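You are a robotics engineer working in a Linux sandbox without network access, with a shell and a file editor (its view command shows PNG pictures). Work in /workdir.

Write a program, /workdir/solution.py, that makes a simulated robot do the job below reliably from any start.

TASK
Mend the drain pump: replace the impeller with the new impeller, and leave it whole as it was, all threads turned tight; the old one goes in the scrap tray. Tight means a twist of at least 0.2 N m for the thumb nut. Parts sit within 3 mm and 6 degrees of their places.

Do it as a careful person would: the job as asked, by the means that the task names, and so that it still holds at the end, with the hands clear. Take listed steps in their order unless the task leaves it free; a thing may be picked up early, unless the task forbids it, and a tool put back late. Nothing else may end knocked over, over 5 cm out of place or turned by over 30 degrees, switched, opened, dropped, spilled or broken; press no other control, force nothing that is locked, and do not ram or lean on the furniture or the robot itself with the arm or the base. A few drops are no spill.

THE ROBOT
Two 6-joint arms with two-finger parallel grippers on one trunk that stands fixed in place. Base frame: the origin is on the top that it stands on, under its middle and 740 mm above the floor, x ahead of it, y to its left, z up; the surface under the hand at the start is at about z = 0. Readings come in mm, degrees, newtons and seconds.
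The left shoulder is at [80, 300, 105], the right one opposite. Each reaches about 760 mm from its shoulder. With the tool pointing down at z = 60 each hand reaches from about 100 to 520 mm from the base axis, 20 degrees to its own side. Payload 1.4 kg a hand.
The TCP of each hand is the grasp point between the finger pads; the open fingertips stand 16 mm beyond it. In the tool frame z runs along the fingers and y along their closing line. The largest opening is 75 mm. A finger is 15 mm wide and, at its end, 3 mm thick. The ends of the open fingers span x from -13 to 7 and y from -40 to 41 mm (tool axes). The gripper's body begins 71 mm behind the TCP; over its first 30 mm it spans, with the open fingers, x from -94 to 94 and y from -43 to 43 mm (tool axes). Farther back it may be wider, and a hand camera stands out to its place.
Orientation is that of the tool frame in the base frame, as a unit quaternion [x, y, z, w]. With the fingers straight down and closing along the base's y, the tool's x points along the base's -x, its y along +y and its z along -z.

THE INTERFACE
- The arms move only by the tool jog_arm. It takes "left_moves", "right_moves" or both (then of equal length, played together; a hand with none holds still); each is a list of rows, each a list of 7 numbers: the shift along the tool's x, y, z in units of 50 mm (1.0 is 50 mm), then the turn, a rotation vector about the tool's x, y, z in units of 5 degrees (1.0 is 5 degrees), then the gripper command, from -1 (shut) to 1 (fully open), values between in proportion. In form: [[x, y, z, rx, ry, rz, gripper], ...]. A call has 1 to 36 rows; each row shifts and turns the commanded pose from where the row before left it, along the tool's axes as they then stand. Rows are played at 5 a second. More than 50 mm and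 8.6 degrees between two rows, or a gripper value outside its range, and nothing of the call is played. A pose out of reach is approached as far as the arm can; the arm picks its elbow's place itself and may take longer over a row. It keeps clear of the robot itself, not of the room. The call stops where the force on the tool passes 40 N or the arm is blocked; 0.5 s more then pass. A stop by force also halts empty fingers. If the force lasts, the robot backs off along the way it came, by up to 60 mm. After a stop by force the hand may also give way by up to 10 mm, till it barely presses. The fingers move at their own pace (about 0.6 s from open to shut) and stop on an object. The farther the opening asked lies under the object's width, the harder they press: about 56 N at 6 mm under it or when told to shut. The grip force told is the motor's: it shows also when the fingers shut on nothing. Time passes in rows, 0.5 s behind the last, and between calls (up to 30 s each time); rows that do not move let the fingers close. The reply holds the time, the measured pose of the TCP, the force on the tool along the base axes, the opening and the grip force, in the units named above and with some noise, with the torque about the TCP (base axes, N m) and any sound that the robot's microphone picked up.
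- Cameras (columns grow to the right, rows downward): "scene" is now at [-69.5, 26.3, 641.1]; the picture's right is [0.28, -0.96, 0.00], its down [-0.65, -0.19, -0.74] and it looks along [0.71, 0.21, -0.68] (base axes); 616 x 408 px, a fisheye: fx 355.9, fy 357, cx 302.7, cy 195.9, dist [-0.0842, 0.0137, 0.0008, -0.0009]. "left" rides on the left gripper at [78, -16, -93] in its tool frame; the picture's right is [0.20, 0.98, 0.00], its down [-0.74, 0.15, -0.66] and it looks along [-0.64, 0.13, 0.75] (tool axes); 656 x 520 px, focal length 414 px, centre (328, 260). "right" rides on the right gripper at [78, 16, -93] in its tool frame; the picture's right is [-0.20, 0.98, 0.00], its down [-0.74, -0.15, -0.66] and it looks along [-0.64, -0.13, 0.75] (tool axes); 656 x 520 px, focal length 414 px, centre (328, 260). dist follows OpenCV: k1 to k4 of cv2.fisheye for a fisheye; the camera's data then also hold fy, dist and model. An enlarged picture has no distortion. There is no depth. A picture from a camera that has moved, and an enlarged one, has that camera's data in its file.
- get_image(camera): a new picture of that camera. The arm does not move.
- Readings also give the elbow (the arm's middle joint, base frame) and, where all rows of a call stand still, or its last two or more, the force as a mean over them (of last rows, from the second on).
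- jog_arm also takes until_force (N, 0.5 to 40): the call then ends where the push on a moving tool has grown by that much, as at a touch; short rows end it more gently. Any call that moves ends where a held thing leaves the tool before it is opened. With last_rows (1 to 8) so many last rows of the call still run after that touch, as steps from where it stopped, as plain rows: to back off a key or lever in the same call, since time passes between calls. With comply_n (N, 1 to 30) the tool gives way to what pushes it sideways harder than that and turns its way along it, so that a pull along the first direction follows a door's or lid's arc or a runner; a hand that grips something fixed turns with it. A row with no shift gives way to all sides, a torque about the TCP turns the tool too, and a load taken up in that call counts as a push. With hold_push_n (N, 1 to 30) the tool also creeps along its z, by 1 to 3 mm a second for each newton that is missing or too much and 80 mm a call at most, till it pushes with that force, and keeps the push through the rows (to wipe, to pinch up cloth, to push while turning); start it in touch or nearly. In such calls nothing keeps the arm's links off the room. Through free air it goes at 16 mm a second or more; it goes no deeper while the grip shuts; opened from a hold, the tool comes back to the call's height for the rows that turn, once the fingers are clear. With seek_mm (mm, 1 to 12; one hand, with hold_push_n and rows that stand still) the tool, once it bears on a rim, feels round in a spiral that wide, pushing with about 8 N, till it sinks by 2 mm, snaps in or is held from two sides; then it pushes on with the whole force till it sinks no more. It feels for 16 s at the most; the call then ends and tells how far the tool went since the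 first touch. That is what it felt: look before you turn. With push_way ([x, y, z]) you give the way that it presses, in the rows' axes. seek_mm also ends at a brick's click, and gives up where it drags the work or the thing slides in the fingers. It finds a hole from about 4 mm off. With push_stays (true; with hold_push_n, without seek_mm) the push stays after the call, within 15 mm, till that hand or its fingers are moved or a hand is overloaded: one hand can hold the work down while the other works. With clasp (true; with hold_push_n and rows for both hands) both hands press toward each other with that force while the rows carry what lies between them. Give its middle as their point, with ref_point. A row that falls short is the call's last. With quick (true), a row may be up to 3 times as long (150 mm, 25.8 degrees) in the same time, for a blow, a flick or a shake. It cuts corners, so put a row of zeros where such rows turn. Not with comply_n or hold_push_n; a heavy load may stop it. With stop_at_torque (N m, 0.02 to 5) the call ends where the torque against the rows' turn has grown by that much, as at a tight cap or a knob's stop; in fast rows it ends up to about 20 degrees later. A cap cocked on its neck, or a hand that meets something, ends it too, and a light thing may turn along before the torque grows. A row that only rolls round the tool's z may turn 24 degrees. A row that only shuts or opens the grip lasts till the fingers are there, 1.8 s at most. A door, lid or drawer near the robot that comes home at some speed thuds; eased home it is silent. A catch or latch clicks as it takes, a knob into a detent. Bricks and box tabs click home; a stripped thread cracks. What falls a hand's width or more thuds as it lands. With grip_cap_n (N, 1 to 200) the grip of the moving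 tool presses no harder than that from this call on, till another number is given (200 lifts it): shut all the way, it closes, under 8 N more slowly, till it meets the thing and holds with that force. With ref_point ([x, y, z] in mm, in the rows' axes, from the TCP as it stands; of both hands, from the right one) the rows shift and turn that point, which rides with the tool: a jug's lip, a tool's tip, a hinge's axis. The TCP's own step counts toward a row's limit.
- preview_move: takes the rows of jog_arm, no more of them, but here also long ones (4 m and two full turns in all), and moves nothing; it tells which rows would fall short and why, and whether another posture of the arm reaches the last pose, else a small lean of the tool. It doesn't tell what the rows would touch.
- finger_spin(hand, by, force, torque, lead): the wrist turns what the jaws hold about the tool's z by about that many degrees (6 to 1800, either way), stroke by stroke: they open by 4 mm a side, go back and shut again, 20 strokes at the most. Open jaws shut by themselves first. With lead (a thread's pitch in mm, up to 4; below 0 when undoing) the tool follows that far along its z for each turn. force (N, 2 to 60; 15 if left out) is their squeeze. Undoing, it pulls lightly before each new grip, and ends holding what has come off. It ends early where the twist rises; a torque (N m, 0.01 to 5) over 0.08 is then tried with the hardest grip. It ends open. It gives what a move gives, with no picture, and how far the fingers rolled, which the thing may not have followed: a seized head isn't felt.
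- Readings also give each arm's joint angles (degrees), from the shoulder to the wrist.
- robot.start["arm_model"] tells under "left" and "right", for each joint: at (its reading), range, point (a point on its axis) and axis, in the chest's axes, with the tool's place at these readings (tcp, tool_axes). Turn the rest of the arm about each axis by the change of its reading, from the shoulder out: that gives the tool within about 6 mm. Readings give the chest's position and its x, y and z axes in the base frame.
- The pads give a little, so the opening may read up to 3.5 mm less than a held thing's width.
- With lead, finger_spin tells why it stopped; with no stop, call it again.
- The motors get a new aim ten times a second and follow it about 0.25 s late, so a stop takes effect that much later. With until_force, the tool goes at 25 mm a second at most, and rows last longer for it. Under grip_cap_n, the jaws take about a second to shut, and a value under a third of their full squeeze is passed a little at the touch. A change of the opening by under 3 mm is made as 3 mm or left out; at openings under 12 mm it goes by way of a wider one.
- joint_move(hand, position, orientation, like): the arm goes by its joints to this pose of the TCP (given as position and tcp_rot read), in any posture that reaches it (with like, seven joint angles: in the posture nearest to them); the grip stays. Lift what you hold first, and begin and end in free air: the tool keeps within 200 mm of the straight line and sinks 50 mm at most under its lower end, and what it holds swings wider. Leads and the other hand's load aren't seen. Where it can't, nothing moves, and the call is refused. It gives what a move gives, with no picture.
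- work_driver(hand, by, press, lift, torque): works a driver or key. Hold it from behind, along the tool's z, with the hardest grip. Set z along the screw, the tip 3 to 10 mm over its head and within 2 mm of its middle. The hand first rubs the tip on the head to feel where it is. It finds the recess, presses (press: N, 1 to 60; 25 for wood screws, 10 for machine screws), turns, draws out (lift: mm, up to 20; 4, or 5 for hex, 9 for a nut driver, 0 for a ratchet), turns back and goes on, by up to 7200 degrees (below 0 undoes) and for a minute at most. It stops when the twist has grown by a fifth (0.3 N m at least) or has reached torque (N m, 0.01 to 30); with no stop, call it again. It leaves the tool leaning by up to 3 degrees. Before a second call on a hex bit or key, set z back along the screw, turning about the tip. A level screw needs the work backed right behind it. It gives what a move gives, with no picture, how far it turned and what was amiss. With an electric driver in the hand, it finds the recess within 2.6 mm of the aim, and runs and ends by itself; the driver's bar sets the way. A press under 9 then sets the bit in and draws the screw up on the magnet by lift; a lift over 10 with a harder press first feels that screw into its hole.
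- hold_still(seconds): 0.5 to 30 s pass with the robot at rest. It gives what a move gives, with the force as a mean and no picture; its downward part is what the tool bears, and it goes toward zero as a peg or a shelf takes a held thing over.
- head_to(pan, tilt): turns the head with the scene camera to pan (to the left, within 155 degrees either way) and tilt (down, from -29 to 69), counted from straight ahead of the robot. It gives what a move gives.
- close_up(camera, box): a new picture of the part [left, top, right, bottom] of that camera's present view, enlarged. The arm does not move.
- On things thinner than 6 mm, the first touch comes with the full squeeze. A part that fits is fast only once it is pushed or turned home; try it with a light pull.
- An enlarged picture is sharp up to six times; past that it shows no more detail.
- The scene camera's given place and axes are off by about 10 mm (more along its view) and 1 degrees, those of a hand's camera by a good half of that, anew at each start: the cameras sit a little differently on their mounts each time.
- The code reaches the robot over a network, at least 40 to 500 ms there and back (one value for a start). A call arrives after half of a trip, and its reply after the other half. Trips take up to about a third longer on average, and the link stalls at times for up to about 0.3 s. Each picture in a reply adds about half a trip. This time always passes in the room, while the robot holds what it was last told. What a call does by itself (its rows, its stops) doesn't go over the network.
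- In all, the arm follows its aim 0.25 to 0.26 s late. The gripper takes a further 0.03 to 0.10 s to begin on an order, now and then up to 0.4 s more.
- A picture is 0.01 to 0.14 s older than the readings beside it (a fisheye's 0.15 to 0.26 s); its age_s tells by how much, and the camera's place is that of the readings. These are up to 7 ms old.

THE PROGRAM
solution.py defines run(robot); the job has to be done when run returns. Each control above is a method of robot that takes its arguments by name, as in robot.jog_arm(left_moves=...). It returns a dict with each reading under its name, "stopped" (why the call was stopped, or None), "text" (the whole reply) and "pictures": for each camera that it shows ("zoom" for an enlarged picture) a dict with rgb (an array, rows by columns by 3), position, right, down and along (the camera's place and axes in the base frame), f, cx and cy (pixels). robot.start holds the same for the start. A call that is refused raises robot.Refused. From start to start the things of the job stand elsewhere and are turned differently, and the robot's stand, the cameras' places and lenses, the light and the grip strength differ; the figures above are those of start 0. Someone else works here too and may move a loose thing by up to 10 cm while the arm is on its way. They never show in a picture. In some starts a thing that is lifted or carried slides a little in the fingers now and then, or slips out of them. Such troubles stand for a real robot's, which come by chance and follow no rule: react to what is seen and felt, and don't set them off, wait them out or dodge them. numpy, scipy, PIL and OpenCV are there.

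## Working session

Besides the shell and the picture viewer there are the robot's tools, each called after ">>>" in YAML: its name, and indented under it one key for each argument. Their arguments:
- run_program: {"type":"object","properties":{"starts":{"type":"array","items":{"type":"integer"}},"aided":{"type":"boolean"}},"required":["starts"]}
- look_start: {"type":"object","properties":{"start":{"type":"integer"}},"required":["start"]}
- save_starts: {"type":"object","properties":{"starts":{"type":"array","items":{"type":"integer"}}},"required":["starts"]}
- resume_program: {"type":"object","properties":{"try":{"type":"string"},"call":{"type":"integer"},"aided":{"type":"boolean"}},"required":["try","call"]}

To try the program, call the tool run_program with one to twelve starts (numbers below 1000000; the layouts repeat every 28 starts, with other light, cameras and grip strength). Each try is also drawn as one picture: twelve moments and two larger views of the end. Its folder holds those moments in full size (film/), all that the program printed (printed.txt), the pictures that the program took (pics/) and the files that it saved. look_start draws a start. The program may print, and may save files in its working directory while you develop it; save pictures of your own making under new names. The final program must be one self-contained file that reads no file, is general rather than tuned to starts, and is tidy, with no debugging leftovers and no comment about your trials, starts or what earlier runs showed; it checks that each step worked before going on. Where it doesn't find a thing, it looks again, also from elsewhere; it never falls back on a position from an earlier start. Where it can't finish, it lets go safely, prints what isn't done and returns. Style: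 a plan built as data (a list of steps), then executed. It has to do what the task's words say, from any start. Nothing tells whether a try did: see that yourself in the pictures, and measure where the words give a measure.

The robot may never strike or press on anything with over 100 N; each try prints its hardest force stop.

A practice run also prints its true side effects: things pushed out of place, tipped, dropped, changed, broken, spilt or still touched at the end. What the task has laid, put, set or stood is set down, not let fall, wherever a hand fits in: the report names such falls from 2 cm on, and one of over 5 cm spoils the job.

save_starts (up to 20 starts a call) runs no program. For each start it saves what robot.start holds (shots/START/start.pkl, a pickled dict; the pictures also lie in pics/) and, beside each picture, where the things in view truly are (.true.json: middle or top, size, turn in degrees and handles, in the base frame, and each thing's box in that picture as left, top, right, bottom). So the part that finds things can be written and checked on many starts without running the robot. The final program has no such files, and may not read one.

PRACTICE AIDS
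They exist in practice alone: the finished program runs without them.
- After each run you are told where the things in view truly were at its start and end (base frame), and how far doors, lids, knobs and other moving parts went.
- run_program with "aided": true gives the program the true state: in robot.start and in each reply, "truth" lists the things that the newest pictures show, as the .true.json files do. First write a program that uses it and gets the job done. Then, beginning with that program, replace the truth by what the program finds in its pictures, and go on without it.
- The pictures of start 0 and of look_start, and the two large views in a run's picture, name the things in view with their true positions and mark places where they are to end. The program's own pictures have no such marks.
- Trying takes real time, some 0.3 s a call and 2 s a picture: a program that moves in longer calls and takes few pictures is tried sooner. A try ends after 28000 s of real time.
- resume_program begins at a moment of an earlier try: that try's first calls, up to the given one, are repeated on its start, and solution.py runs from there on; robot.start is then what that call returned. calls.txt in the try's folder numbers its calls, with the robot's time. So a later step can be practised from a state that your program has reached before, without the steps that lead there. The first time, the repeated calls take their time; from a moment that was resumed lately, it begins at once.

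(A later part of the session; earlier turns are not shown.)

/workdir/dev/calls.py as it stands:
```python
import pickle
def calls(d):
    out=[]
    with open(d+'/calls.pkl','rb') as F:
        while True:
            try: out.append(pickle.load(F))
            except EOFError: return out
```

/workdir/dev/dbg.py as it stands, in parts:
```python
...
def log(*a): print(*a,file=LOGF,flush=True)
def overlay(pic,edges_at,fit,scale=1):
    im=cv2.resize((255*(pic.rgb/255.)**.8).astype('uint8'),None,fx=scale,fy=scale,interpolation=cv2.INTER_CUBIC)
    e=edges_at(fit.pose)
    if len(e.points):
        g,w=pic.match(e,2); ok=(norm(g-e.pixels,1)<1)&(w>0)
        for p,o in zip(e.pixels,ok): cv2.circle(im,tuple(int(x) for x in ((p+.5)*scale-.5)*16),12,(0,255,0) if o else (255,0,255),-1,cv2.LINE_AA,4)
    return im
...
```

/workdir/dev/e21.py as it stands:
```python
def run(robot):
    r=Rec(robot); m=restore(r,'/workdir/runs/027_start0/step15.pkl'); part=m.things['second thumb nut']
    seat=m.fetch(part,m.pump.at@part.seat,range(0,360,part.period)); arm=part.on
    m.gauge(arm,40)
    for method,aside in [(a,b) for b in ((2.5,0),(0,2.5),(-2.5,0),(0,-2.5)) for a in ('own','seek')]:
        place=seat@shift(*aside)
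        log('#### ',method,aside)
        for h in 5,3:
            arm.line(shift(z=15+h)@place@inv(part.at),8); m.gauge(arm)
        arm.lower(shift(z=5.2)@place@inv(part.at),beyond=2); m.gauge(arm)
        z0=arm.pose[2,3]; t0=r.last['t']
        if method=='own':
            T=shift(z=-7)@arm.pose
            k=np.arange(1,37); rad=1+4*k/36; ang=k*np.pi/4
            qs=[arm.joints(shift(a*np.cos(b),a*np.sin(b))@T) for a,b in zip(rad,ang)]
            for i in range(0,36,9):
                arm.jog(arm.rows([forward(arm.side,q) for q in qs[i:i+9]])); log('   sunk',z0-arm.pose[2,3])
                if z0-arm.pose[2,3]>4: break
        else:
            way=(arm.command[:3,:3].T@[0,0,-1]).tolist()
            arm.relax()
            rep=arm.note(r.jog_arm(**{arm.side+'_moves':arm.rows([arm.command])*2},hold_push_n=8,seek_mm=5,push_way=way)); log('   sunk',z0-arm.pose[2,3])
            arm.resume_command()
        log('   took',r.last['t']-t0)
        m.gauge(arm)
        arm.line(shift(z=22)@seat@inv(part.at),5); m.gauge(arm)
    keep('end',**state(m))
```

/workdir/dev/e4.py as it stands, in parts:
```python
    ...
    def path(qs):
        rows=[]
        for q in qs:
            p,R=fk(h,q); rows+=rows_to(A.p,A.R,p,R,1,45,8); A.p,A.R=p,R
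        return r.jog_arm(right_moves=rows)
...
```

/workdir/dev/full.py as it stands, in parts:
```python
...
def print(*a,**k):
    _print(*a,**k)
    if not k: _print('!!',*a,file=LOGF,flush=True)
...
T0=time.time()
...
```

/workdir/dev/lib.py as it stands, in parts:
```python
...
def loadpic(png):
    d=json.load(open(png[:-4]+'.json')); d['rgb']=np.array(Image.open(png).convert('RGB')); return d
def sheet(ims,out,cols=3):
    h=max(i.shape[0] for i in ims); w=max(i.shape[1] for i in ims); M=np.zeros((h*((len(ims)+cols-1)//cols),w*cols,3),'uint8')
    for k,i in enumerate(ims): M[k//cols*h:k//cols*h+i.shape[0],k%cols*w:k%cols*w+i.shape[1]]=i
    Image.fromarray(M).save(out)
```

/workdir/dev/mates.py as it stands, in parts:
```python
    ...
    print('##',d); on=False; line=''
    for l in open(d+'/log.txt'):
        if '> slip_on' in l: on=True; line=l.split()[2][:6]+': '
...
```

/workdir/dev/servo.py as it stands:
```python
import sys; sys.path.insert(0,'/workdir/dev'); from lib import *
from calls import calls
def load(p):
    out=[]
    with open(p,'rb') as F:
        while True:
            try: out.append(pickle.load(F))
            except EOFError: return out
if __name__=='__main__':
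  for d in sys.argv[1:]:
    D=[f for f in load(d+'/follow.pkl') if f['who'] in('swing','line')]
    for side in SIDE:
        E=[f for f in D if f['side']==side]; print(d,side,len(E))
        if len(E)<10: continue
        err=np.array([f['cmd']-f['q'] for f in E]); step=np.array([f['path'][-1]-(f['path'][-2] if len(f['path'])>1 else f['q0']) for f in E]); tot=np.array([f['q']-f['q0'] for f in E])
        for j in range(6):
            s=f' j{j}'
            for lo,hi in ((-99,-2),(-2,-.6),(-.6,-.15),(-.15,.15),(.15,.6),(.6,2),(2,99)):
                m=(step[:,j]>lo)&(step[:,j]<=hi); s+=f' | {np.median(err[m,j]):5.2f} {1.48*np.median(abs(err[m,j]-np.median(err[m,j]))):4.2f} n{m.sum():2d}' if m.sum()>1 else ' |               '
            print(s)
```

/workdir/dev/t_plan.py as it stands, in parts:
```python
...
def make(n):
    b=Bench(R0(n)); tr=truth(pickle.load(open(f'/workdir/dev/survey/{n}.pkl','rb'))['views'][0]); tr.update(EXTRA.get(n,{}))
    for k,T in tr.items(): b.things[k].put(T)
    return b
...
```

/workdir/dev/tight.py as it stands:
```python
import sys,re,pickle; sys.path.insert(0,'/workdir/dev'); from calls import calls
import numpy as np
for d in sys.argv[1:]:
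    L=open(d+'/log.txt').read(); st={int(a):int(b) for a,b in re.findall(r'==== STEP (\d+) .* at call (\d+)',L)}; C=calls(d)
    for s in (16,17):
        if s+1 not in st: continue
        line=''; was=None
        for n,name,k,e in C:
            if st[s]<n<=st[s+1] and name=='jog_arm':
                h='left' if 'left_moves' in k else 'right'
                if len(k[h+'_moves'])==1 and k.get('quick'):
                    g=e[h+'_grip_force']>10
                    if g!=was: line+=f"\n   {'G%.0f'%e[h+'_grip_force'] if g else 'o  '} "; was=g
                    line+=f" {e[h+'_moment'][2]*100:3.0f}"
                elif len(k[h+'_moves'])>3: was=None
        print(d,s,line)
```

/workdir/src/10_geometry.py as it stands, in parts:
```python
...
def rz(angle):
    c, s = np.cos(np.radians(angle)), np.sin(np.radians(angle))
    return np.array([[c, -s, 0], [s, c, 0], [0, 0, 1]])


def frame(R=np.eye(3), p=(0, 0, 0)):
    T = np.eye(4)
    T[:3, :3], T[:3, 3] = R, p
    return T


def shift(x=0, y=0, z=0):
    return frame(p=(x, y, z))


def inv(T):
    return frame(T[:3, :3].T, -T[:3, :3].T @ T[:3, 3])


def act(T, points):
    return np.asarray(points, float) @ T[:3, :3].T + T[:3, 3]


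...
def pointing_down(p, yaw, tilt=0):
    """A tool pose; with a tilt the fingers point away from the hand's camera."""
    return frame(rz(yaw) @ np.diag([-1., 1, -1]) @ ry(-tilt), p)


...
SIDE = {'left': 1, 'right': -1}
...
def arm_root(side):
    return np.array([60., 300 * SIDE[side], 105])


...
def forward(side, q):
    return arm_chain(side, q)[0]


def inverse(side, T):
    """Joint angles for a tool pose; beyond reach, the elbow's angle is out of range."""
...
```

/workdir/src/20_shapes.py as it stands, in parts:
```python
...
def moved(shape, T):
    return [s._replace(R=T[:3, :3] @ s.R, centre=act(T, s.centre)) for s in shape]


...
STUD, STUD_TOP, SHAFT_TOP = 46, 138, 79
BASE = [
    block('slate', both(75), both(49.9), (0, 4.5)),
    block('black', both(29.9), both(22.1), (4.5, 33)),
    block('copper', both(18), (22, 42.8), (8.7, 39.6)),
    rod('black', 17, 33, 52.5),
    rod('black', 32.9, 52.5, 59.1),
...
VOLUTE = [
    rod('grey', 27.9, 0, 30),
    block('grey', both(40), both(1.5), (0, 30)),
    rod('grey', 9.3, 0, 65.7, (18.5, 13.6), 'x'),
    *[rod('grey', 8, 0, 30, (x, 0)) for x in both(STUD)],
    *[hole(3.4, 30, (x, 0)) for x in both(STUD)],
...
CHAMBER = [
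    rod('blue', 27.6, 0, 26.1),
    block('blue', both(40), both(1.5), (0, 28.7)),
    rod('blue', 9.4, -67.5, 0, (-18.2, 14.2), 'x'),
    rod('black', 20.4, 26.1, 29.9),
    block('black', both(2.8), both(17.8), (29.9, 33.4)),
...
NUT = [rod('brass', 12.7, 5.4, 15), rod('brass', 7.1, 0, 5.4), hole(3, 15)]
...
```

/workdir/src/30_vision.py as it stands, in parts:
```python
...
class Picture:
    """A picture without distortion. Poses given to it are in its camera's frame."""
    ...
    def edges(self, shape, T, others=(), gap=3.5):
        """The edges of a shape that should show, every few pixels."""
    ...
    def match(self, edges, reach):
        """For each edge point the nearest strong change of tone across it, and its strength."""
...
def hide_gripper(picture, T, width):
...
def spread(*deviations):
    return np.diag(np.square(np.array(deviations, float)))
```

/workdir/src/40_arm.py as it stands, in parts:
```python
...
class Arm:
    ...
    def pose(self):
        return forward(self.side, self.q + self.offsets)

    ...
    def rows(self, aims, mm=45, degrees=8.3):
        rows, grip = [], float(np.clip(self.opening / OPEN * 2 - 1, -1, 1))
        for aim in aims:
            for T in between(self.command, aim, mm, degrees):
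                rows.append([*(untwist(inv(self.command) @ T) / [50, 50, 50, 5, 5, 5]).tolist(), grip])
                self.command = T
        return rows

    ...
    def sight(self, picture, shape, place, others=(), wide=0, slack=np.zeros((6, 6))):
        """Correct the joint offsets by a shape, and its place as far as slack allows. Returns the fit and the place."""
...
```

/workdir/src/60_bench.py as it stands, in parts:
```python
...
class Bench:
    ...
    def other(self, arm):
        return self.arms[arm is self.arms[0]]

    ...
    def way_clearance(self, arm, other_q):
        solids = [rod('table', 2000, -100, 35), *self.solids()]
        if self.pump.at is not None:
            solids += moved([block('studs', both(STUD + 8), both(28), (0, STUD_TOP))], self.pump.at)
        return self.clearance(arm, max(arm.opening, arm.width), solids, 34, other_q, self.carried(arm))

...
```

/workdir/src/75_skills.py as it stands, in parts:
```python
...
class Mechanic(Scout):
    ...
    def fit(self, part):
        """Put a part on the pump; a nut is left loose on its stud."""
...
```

View /tmp/m.png

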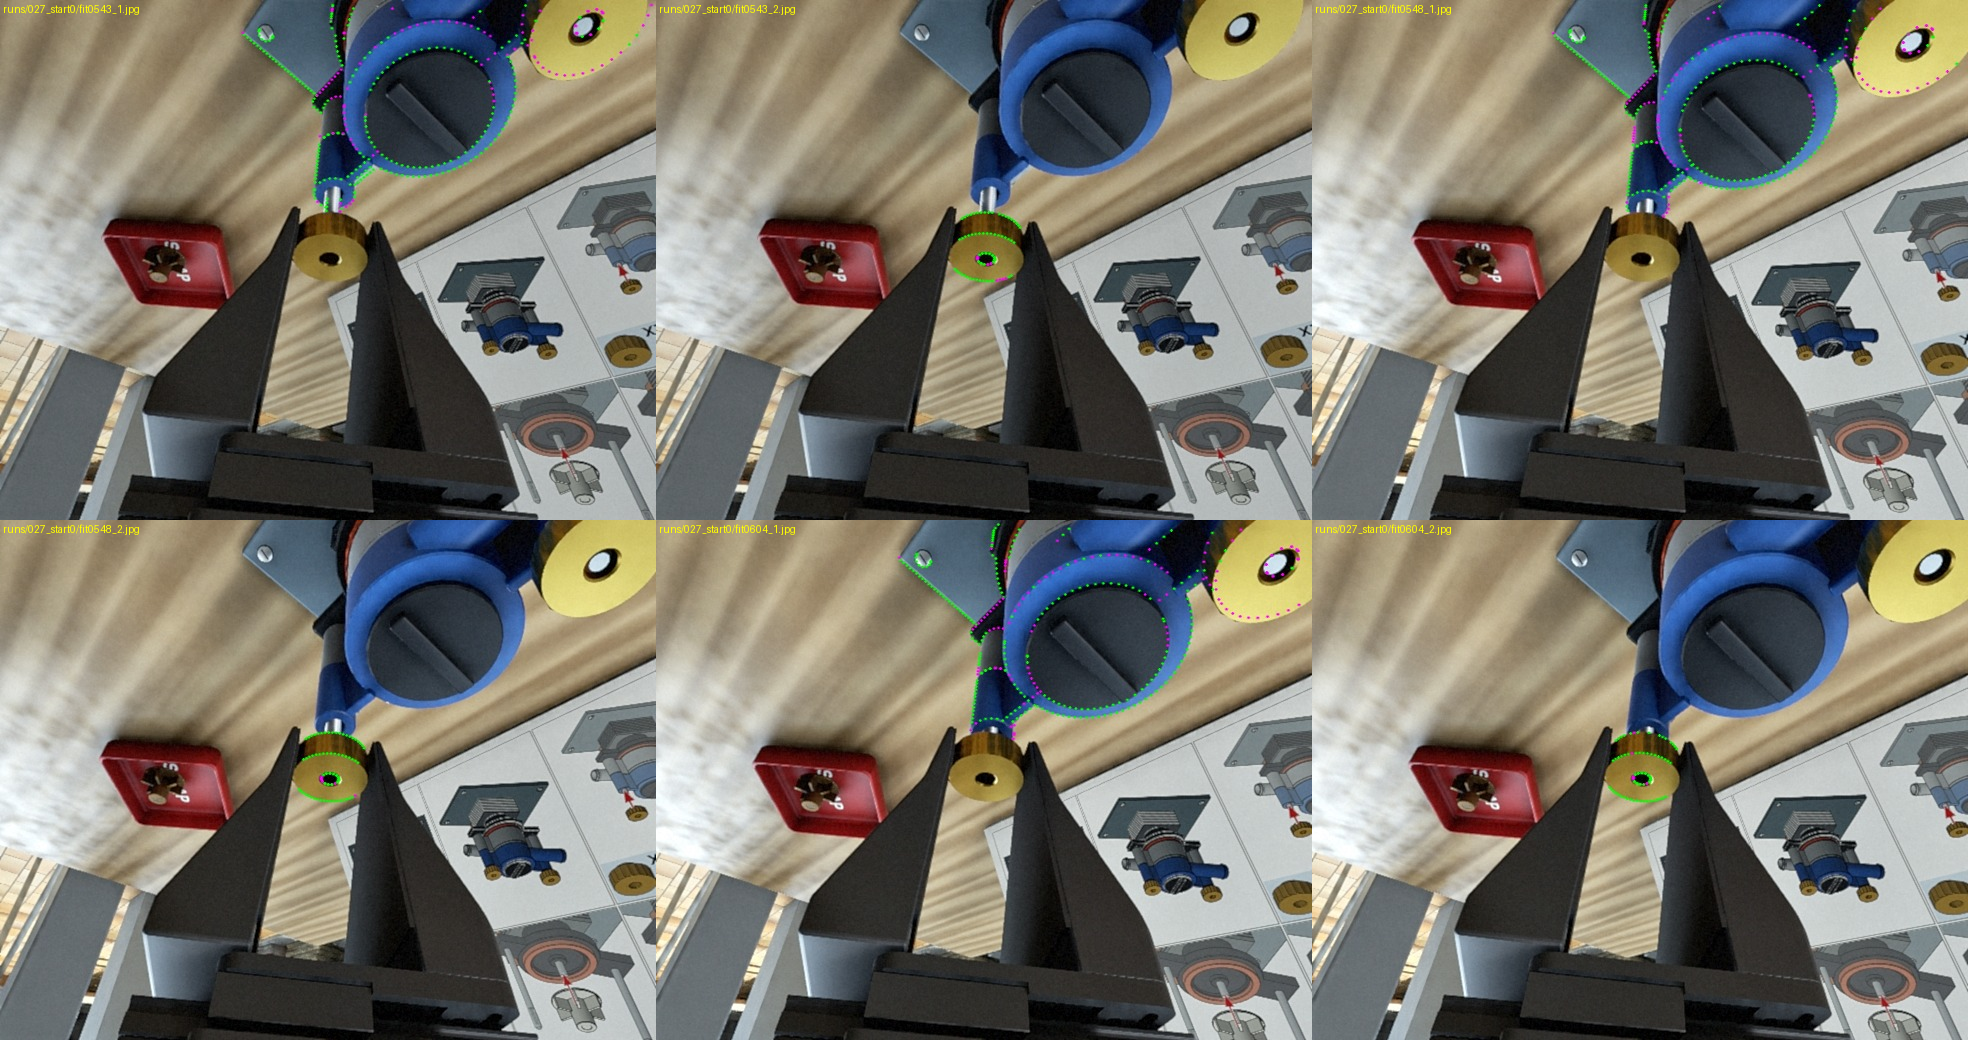

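```bash
cd /workdir && ls runs/027_start0/pics | head -8; ls runs/027_start0/pics | wc -l; cat > dev/replay.py <<'E'
import sys; sys.path.insert(0,'/workdir/dev'); from lib import *
from servo import load
from calls import calls
import glob
def pics(d):
    """call number -> picture file"""
    files=sorted(glob.glob(d+'/pics/*.png')); files=[f for f in files if not os.path.basename(f).startswith('000_')]
    ns=[n for n,name,k,e in calls(d) if name in('get_image','close_up')]
    assert len(ns)==len(files),(len(ns),len(files)); return dict(zip(ns,files))
def picture(f,s):
    p=Picture(loadpic(f)); p.camera=forward(s['side'],s['q']+s['offsets'])@s['eye']; hide_gripper(p,inv(s['eye']),s['width']); return p
E
cat > /tmp/a.py <<'E'
import sys; sys.path.insert(0,'/workdir/dev'); from replay import *
d='runs/027_start0'; P=pics(d); S={s['n']:s for s in load(d+'/sight.pkl')}
def pump(zv,zc,zn): return BASE+moved(VOLUTE,shift(z=65+zv))+moved(CHAMBER,shift(z=95+zc))+(moved(NUT,shift(-STUD,0,125+zn)) if zn is not None else [])
ims=[]
for n in 543,548,561,604:
    s=S[n]; p=picture(P[n],s); T0=inv(p.camera)@s['place']
    tool=inv(s['eye']); 
    nut=p.fit(lambda T:p.edges(NUT,T),frame(T0[:3,:3],act(tool,(-4,0,21))+[0,0,0]),spread(3,3,3,.5,.5,.01),30)
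    print(n,'nut',nut.score,act(s['eye'],nut.pose[:3,3]))
    for name,shape in dict(stored=pump(-.76,-.9,-1.48),nominal=pump(0,0,0),nonut=pump(0,0,None),base=BASE).items():
        oth=[(NUT,nut.pose)]+([(pump(0,0,0)[len(BASE):],T0)] if name=='base' else [])
        f=p.fit(lambda T:p.edges(shape,T,oth),T0,spread(3,3,3,1,1,1))
        print('  ',name,round(f.score,2),f.count,'nut at',act(inv(f.pose),nut.pose[:3,3])-[46,0,125],np.sqrt(np.diag(f.cov)))
        if name in('nominal',): ims.append(overlay(p,lambda T:p.edges(shape,T,oth),f.pose,1))
    for name,shape,z in ('chamber',CHAMBER,95),:
        f=p.fit(lambda T:p.edges(shape,T,[(NUT,nut.pose),(moved(NUT,shift(-STUD,0,125)),T0)]),T0@shift(z=z),spread(3,3,3,1,1,1))
        print('  ',name,round(f.score,2),f.count,'nut at',act(inv(f.pose),nut.pose[:3,3])-[46,0,30])
sheet(ims,'/tmp/m.png',2)
E
python /tmp/a.py
```

```text
000_left.json
000_left.png
000_right.json
000_right.png
000_scene.json
000_scene.png
002_scene.json
002_scene.png
382
543 nut 0.9012345679012346 [-4.21  0.21 23.63]
   stored 0.68 340 nut at [-0.57 -0.83 17.92] [0.31 0.43 0.39 0.18 0.13 0.24]
   nominal 0.71 334 nut at [-0.45 -0.81 18.63] [0.31 0.43 0.39 0.18 0.13 0.25]
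   nonut 0.74 310 nut at [-0.32 -0.84 18.58] [0.31 0.42 0.4  0.17 0.13 0.27]
   base 0.94 79 nut at [-0.05  0.27 18.26] [0.99 0.7  2.07 0.4  0.33 0.48]
   chamber 0.73 358 nut at [-0.52 -0.81 19.11]
548 nut 0.8862520795315504 [-3.6   0.07 23.  ]
   stored 0.7 348 nut at [-0.68 -1.89 11.4 ] [0.28 0.39 0.33 0.17 0.12 0.22]
   nominal 0.72 351 nut at [-0.54 -1.79 11.99] [0.29 0.39 0.34 0.16 0.12 0.23]
   nonut 0.7 336 nut at [-0.42 -1.74 11.86] [0.29 0.4  0.35 0.17 0.12 0.24]
   base 0.97 78 nut at [-0.19 -0.75 11.64] [1.02 0.72 2.03 0.42 0.31 0.48]
   chamber 0.73 366 nut at [-0.55 -1.74 12.24]
561 nut 0.8580246913580247 [-3.27  0.08 22.64]
   stored 0.68 350 nut at [-1.35 -0.95 11.65] [0.27 0.4  0.32 0.18 0.11 0.21]
   nominal 0.72 347 nut at [-1.35 -0.99 12.45] [0.27 0.39 0.32 0.16 0.11 0.22]
   nonut 0.72 333 nut at [-1.24 -0.94 12.3 ] [0.28 0.4  0.34 0.17 0.12 0.25]
   base 0.95 78 nut at [-1.28 -0.08 12.09] [1.05 0.73 2.07 0.41 0.32 0.48]
   chamber 0.72 369 nut at [-1.36 -0.84 12.54]
604 nut 0.9397590361445783 [-4.02  0.32 23.36]
   stored 0.68 349 nut at [1.84 0.2  3.83] [0.28 0.4  0.33 0.17 0.12 0.24]
   nominal 0.7 351 nut at [1.83 0.17 4.63] [0.28 0.39 0.32 0.17 0.12 0.22]
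   nonut 0.7 339 nut at [2.11 0.27 4.32] [0.29 0.39 0.34 0.17 0.12 0.24]
   base 0.96 80 nut at [1.91 0.99 4.78] [1.01 0.71 2.07 0.48 0.31 0.48]
   chamber 0.73 364 nut at [2.01 0.33 4.66]
```

```bash
cd /workdir && cat > /tmp/a.py <<'E'
import sys,re; sys.path.insert(0,'/workdir/dev'); from replay import *
d=sys.argv[1]; P=pics(d); S={s['n']:s for s in load(d+'/sight.pkl')}
H=BASE+moved(VOLUTE,shift(z=65))+moved(CHAMBER,shift(z=95))
step=None; n=0; rows=[]
for l in open(d+'/log.txt'):
    if l.startswith('===='): step=int(l.split()[2])
    m=re.match(r'   fit (\d+)\.2 measure score (\S+)',l)
    if m: n=int(m[1]); old=float(m[2])
    if '< seat' in l and step in(14,15,16,17): rows.append((step,n,old,float(l.split()[3])))
for step,n,old,rise in rows[::2]:
    x=-STUD if step in(14,17) else STUD
    shape=H+([] if step==14 else moved(NUT,shift(-x,0,125)))
    s=S[n]; p=picture(P[n],s); T0=inv(p.camera)@s['place']; N=shift(x,0,125+max(rise,0))
    f=p.fit(lambda T:p.edges(shape,T,[(NUT,T0@N)]),T0,spread(2,2,2,.4,.4,.4))
    out=f'{step} {n} old {old:.2f} {rise:5.2f} pump {f.score:.2f} |'
    for sd in .3,.7,1.5:
        g=p.fit(lambda T:p.edges(NUT,T,[(shape,f.pose)]),f.pose@N,spread(sd,sd,2,.3,.3,.01))
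        out+=f' {g.score:.2f} {act(inv(f.pose),g.pose[:3,3])-[x,0,125]} |'
    print(out)
E
python /tmp/a.py runs/027_start0 > /tmp/o0 & python /tmp/a.py runs/027_start3 > /tmp/o3; wait; cat /tmp/o0 /tmp/o3
```

```text
14 456 old 0.97  5.45 pump 0.79 | 0.95 [ 0.33 -0.23  6.47] | 0.97 [ 0.46 -0.34  6.54] | 0.97 [ 0.46 -0.38  6.56] |
14 461 old 0.87  6.31 pump 0.79 | 0.91 [0.02 0.1  7.33] | 0.88 [0.07 0.12 7.29] | 0.89 [0.12 0.12 7.24] |
14 470 old 0.82  3.66 pump 0.82 | 0.81 [0.11 0.28 4.39] | 0.86 [0.14 0.4  4.4 ] | 0.87 [0.07 0.47 4.32] |
14 481 old 0.85  2.56 pump 0.80 | 0.85 [0.14 0.25 3.31] | 0.89 [0.14 0.41 3.26] | 0.89 [0.03 0.51 3.15] |
14 491 old 0.84  1.43 pump 0.80 | 0.83 [0.13 0.24 2.16] | 0.86 [0.08 0.44 2.05] | 0.84 [-0.12  0.57  1.86] |
14 501 old 0.84  0.22 pump 0.76 | 0.82 [0.11 0.26 0.94] | 0.88 [0.04 0.44 0.82] | 0.83 [-0.2   0.6   0.62] |
14 511 old 0.83 -0.94 pump 0.74 | 0.84 [ 0.1   0.29 -0.17] | 0.79 [ 0.05  0.47 -0.27] | 0.77 [-0.08  0.56 -0.4 ] |
15 608 old 0.55  5.10 pump 0.82 | 0.58 [ 0.25 -0.26  5.55] | 0.76 [ 0.71 -0.38  5.2 ] | 0.95 [1.47 0.17 4.39] |
15 613 old 0.00  3.00 pump 0.84 | 0.00 [ 0. -0.  3.] | 0.00 [ 0. -0.  3.] | 0.00 [ 0. -0.  3.] |
15 623 old 0.68  4.65 pump 0.79 | 0.66 [ 0.23 -0.17  5.36] | 0.67 [ 0.56 -0.15  4.99] | 0.96 [1.48 0.56 3.77] |
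15 629 old 0.70  4.13 pump 0.70 | 0.66 [0.26 0.36 4.78] | 0.84 [0.54 0.54 4.85] | 0.81 [0.78 0.46 5.06] |
15 637 old 0.63  2.60 pump 0.67 | 0.64 [0.3  0.43 3.56] | 0.83 [0.58 0.68 3.51] | 0.76 [0.7  0.69 3.58] |
15 647 old 0.00  3.00 pump 0.85 | 0.00 [ 0. -0.  3.] | 0.00 [ 0. -0.  3.] | 0.00 [ 0. -0.  3.] |
15 658 old 0.55  3.34 pump 0.75 | 0.62 [ 0.23 -0.2   3.89] | 0.77 [ 0.66 -0.37  3.48] | 0.97 [1.41 0.13 2.58] |
15 664 old 0.79  1.88 pump 0.84 | 0.69 [0.06 0.02 2.23] | 0.72 [ 0.25 -0.04  2.52] | 0.74 [ 0.58 -0.25  2.92] |
15 675 old 0.78  0.49 pump 0.84 | 0.78 [0.09 0.01 1.48] | 0.81 [ 0.23 -0.14  1.54] | 0.84 [ 0.55 -0.34  2.  ] |
15 685 old 0.65 -0.36 pump 0.84 | 0.66 [0.08 0.02 0.42] | 0.65 [ 0.2  -0.06  0.6 ] | 0.66 [ 0.37 -0.19  0.84] |
15 693 old 0.64 -1.70 pump 0.84 | 0.63 [ 0.11  0.04 -0.85] | 0.64 [ 0.29 -0.09 -0.58] | 0.71 [ 0.61 -0.39 -0.1 ] |
16 706 old 0.69 -1.10 pump 0.78 | 0.66 [ 0.16 -0.14 -0.39] | 0.74 [ 0.37 -0.21 -0.54] | 0.91 [ 1.01  0.34 -1.41] |
16 740 old 0.74 -1.75 pump 0.83 | 0.71 [ 0.1   0.01 -1.05] | 0.74 [ 0.29 -0.09 -0.84] | 0.76 [ 0.53 -0.26 -0.55] |
17 753 old 0.80  0.37 pump 0.83 | 0.79 [-0.01  0.16  1.07] | 0.79 [-0.01  0.18  1.08] | 0.79 [-0.02  0.18  1.09] |
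14 540 old 0.96  6.26 pump 0.75 | 0.97 [-0.17  0.1   6.22] | 0.95 [-0.22  0.16  6.19] | 0.93 [-0.22  0.17  6.19] |
14 544 old 0.86  6.14 pump 0.78 | 0.88 [-0.2   0.18  6.1 ] | 0.89 [-0.2   0.28  6.03] | 0.89 [-0.16  0.34  5.96] |
14 552 old 0.85  5.47 pump 0.80 | 0.86 [0.01 0.15 5.36] | 0.86 [-0.29  0.42  5.02] | 0.86 [-0.57  0.65  4.68] |
14 564 old 0.82  4.46 pump 0.80 | 0.83 [0.03 0.15 4.32] | 0.83 [-0.15  0.37  4.09] | 0.84 [-0.43  0.6   3.76] |
14 575 old 0.80  3.46 pump 0.83 | 0.80 [0.07 0.16 3.35] | 0.82 [-0.1   0.4   3.13] | 0.83 [-0.43  0.64  2.76] |
14 585 old 0.81  2.45 pump 0.82 | 0.80 [0.07 0.13 2.33] | 0.81 [-0.02  0.32  2.2 ] | 0.77 [-0.39  0.57  1.8 ] |
14 596 old 0.76  1.39 pump 0.79 | 0.76 [0.04 0.1  1.28] | 0.77 [-0.09  0.27  1.12] | 0.78 [-0.52  0.55  0.7 ] |
14 606 old 0.69  0.50 pump 0.79 | 0.69 [0.01 0.11 0.38] | 0.75 [-0.21  0.39  0.1 ] | 0.79 [-0.53  0.62 -0.28] |
15 656 old 0.93  6.18 pump 0.72 | 0.94 [ 0.31 -0.23  6.15] | 0.98 [ 0.51 -0.14  5.98] | 0.97 [0.78 0.12 5.71] |
15 660 old 0.66  6.24 pump 0.66 | 0.69 [ 0.12 -0.08  5.94] | 0.90 [0.45 0.17 5.76] | 0.88 [1.07 0.68 5.27] |
15 668 old 0.46  5.10 pump 0.72 | 0.50 [0.31 0.15 4.93] | 0.63 [0.92 0.22 4.89] | 0.66 [ 1.18 -0.2   5.18] |
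15 678 old 0.61  1.67 pump 0.80 | 0.56 [ 0.01 -0.04  1.22] | 0.56 [ 0.04 -0.14  1.17] | 0.56 [ 0.09 -0.21  1.19] |
15 686 old 0.80  5.84 pump 0.67 | 0.84 [ 0.31 -0.12  5.72] | 0.90 [0.53 0.04 5.55] | 0.89 [0.71 0.31 5.33] |
15 693 old 0.58  4.37 pump 0.71 | 0.62 [0.5  0.23 4.44] | 0.64 [0.78 0.17 4.46] | 0.70 [ 1.04 -0.28  4.72] |
15 701 old 0.66  3.15 pump 0.69 | 0.61 [0.52 0.22 3.14] | 0.82 [0.95 0.04 3.53] | 0.84 [ 1.16 -0.29  3.81] |
15 710 old 0.58  2.33 pump 0.70 | 0.62 [0.45 0.2  2.44] | 0.74 [0.85 0.06 2.77] | 0.77 [ 1.1  -0.37  3.07] |
15 718 old 0.60  1.36 pump 0.69 | 0.61 [0.43 0.19 1.46] | 0.82 [0.82 0.03 1.8 ] | 0.80 [ 1.04 -0.29  2.09] |
15 727 old 0.69  0.72 pump 0.72 | 0.71 [0.44 0.21 0.8 ] | 0.73 [0.82 0.07 1.06] | 0.82 [ 1.06 -0.32  1.32] |
15 735 old 0.77 -0.05 pump 0.70 | 0.73 [0.47 0.2  0.02] | 0.81 [0.78 0.12 0.24] | 0.78 [ 0.93 -0.12  0.42] |
15 744 old 0.71  0.04 pump 0.79 | 0.71 [0.48 0.23 0.27] | 0.85 [0.66 0.42 0.16] | 0.81 [0.63 0.55 0.08] |
16 755 old 0.75  0.43 pump 0.68 | 0.75 [0.13 0.04 0.46] | 0.77 [0.21 0.26 0.32] | 0.78 [0.3  0.62 0.1 ] |
17 791 old 0.88  0.82 pump 0.79 | 0.88 [-0.04  0.12  0.81] | 0.88 [0.05 0.3  0.57] | 0.89 [0.16 0.47 0.32] |
17 821 old 0.79  0.22 pump 0.77 | 0.77 [0.13 0.28 0.15] | 0.87 [-0.02  0.61 -0.13] | 0.83 [-0.29  0.83 -0.44] |
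```

```bash
cd /workdir && cp -r src /tmp/src_027 && python dev/tight.py runs/027_start* && cat > /tmp/a.py <<'E'
import sys; sys.path.insert(0,'/workdir/dev'); from t_plan import *
for n in 0,4,9,16:
    b=make(n)
    for arm in b.arms:
        clear=b.way_clearance(arm,b.other(arm).q)
        print(n,arm.side,[round(clear(inverse(arm.side, pointing_down(arm_root(arm.side) + rz(a) @ [190, 0, 45], a, 10)))) for a in SIDE[arm.side]*np.array([0,15,30,45,60])])
E
python /tmp/a.py
```

```text
runs/027_start0 16 
   o      6   9  11   8   9   9   5  13   6   9  10   8   8  11  12   6   9   8   8   8   7   8   8  11   8   8  10
   G50   47  48  58
runs/027_start0 17 
   o      9   6   8  10  10   9   4  10  11   3   9  10   4  11   7   9   9  10   7   6  11  10   8  13   9   8   4
   G53   55  30  34  59  65
runs/027_start1 16 
   o     10   5   9   7   8   9  11  12   7  13   9   9  10  10   8  13   7   7   7
   G53   39  45  49  48
runs/027_start1 17 
   o      8  10   7   8   9   6   8   6   9   9   4   7   7   6   5   4   6   5   6   5   3   5   6
   G52   41  59  47
runs/027_start3 16 
   o      7   9   6   4   9   8  11  13  10   5  12   9  12  10   9   8   8   5  -1
   G53   38  42  49  49
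runs/027_start3 17 
   o      7   7   8   7  12   5   4   5   5   6   5   4   9   0   8   5   6   4   7   4   7   3   4
   G54   40  72  61
0 left [37, 37, 37, 37, 37]
0 right [37, 37, 37, 37, 37]
4 left [37, 37, 37, 37, 37]
4 right [37, 37, 37, 37, 37]
9 left [37, 37, 37, 37, 37]
9 right [37, 37, 37, 37, 37]
16 left [37, 37, 37, 37, 37]
16 right [37, 37, 37, 37, 37]
```

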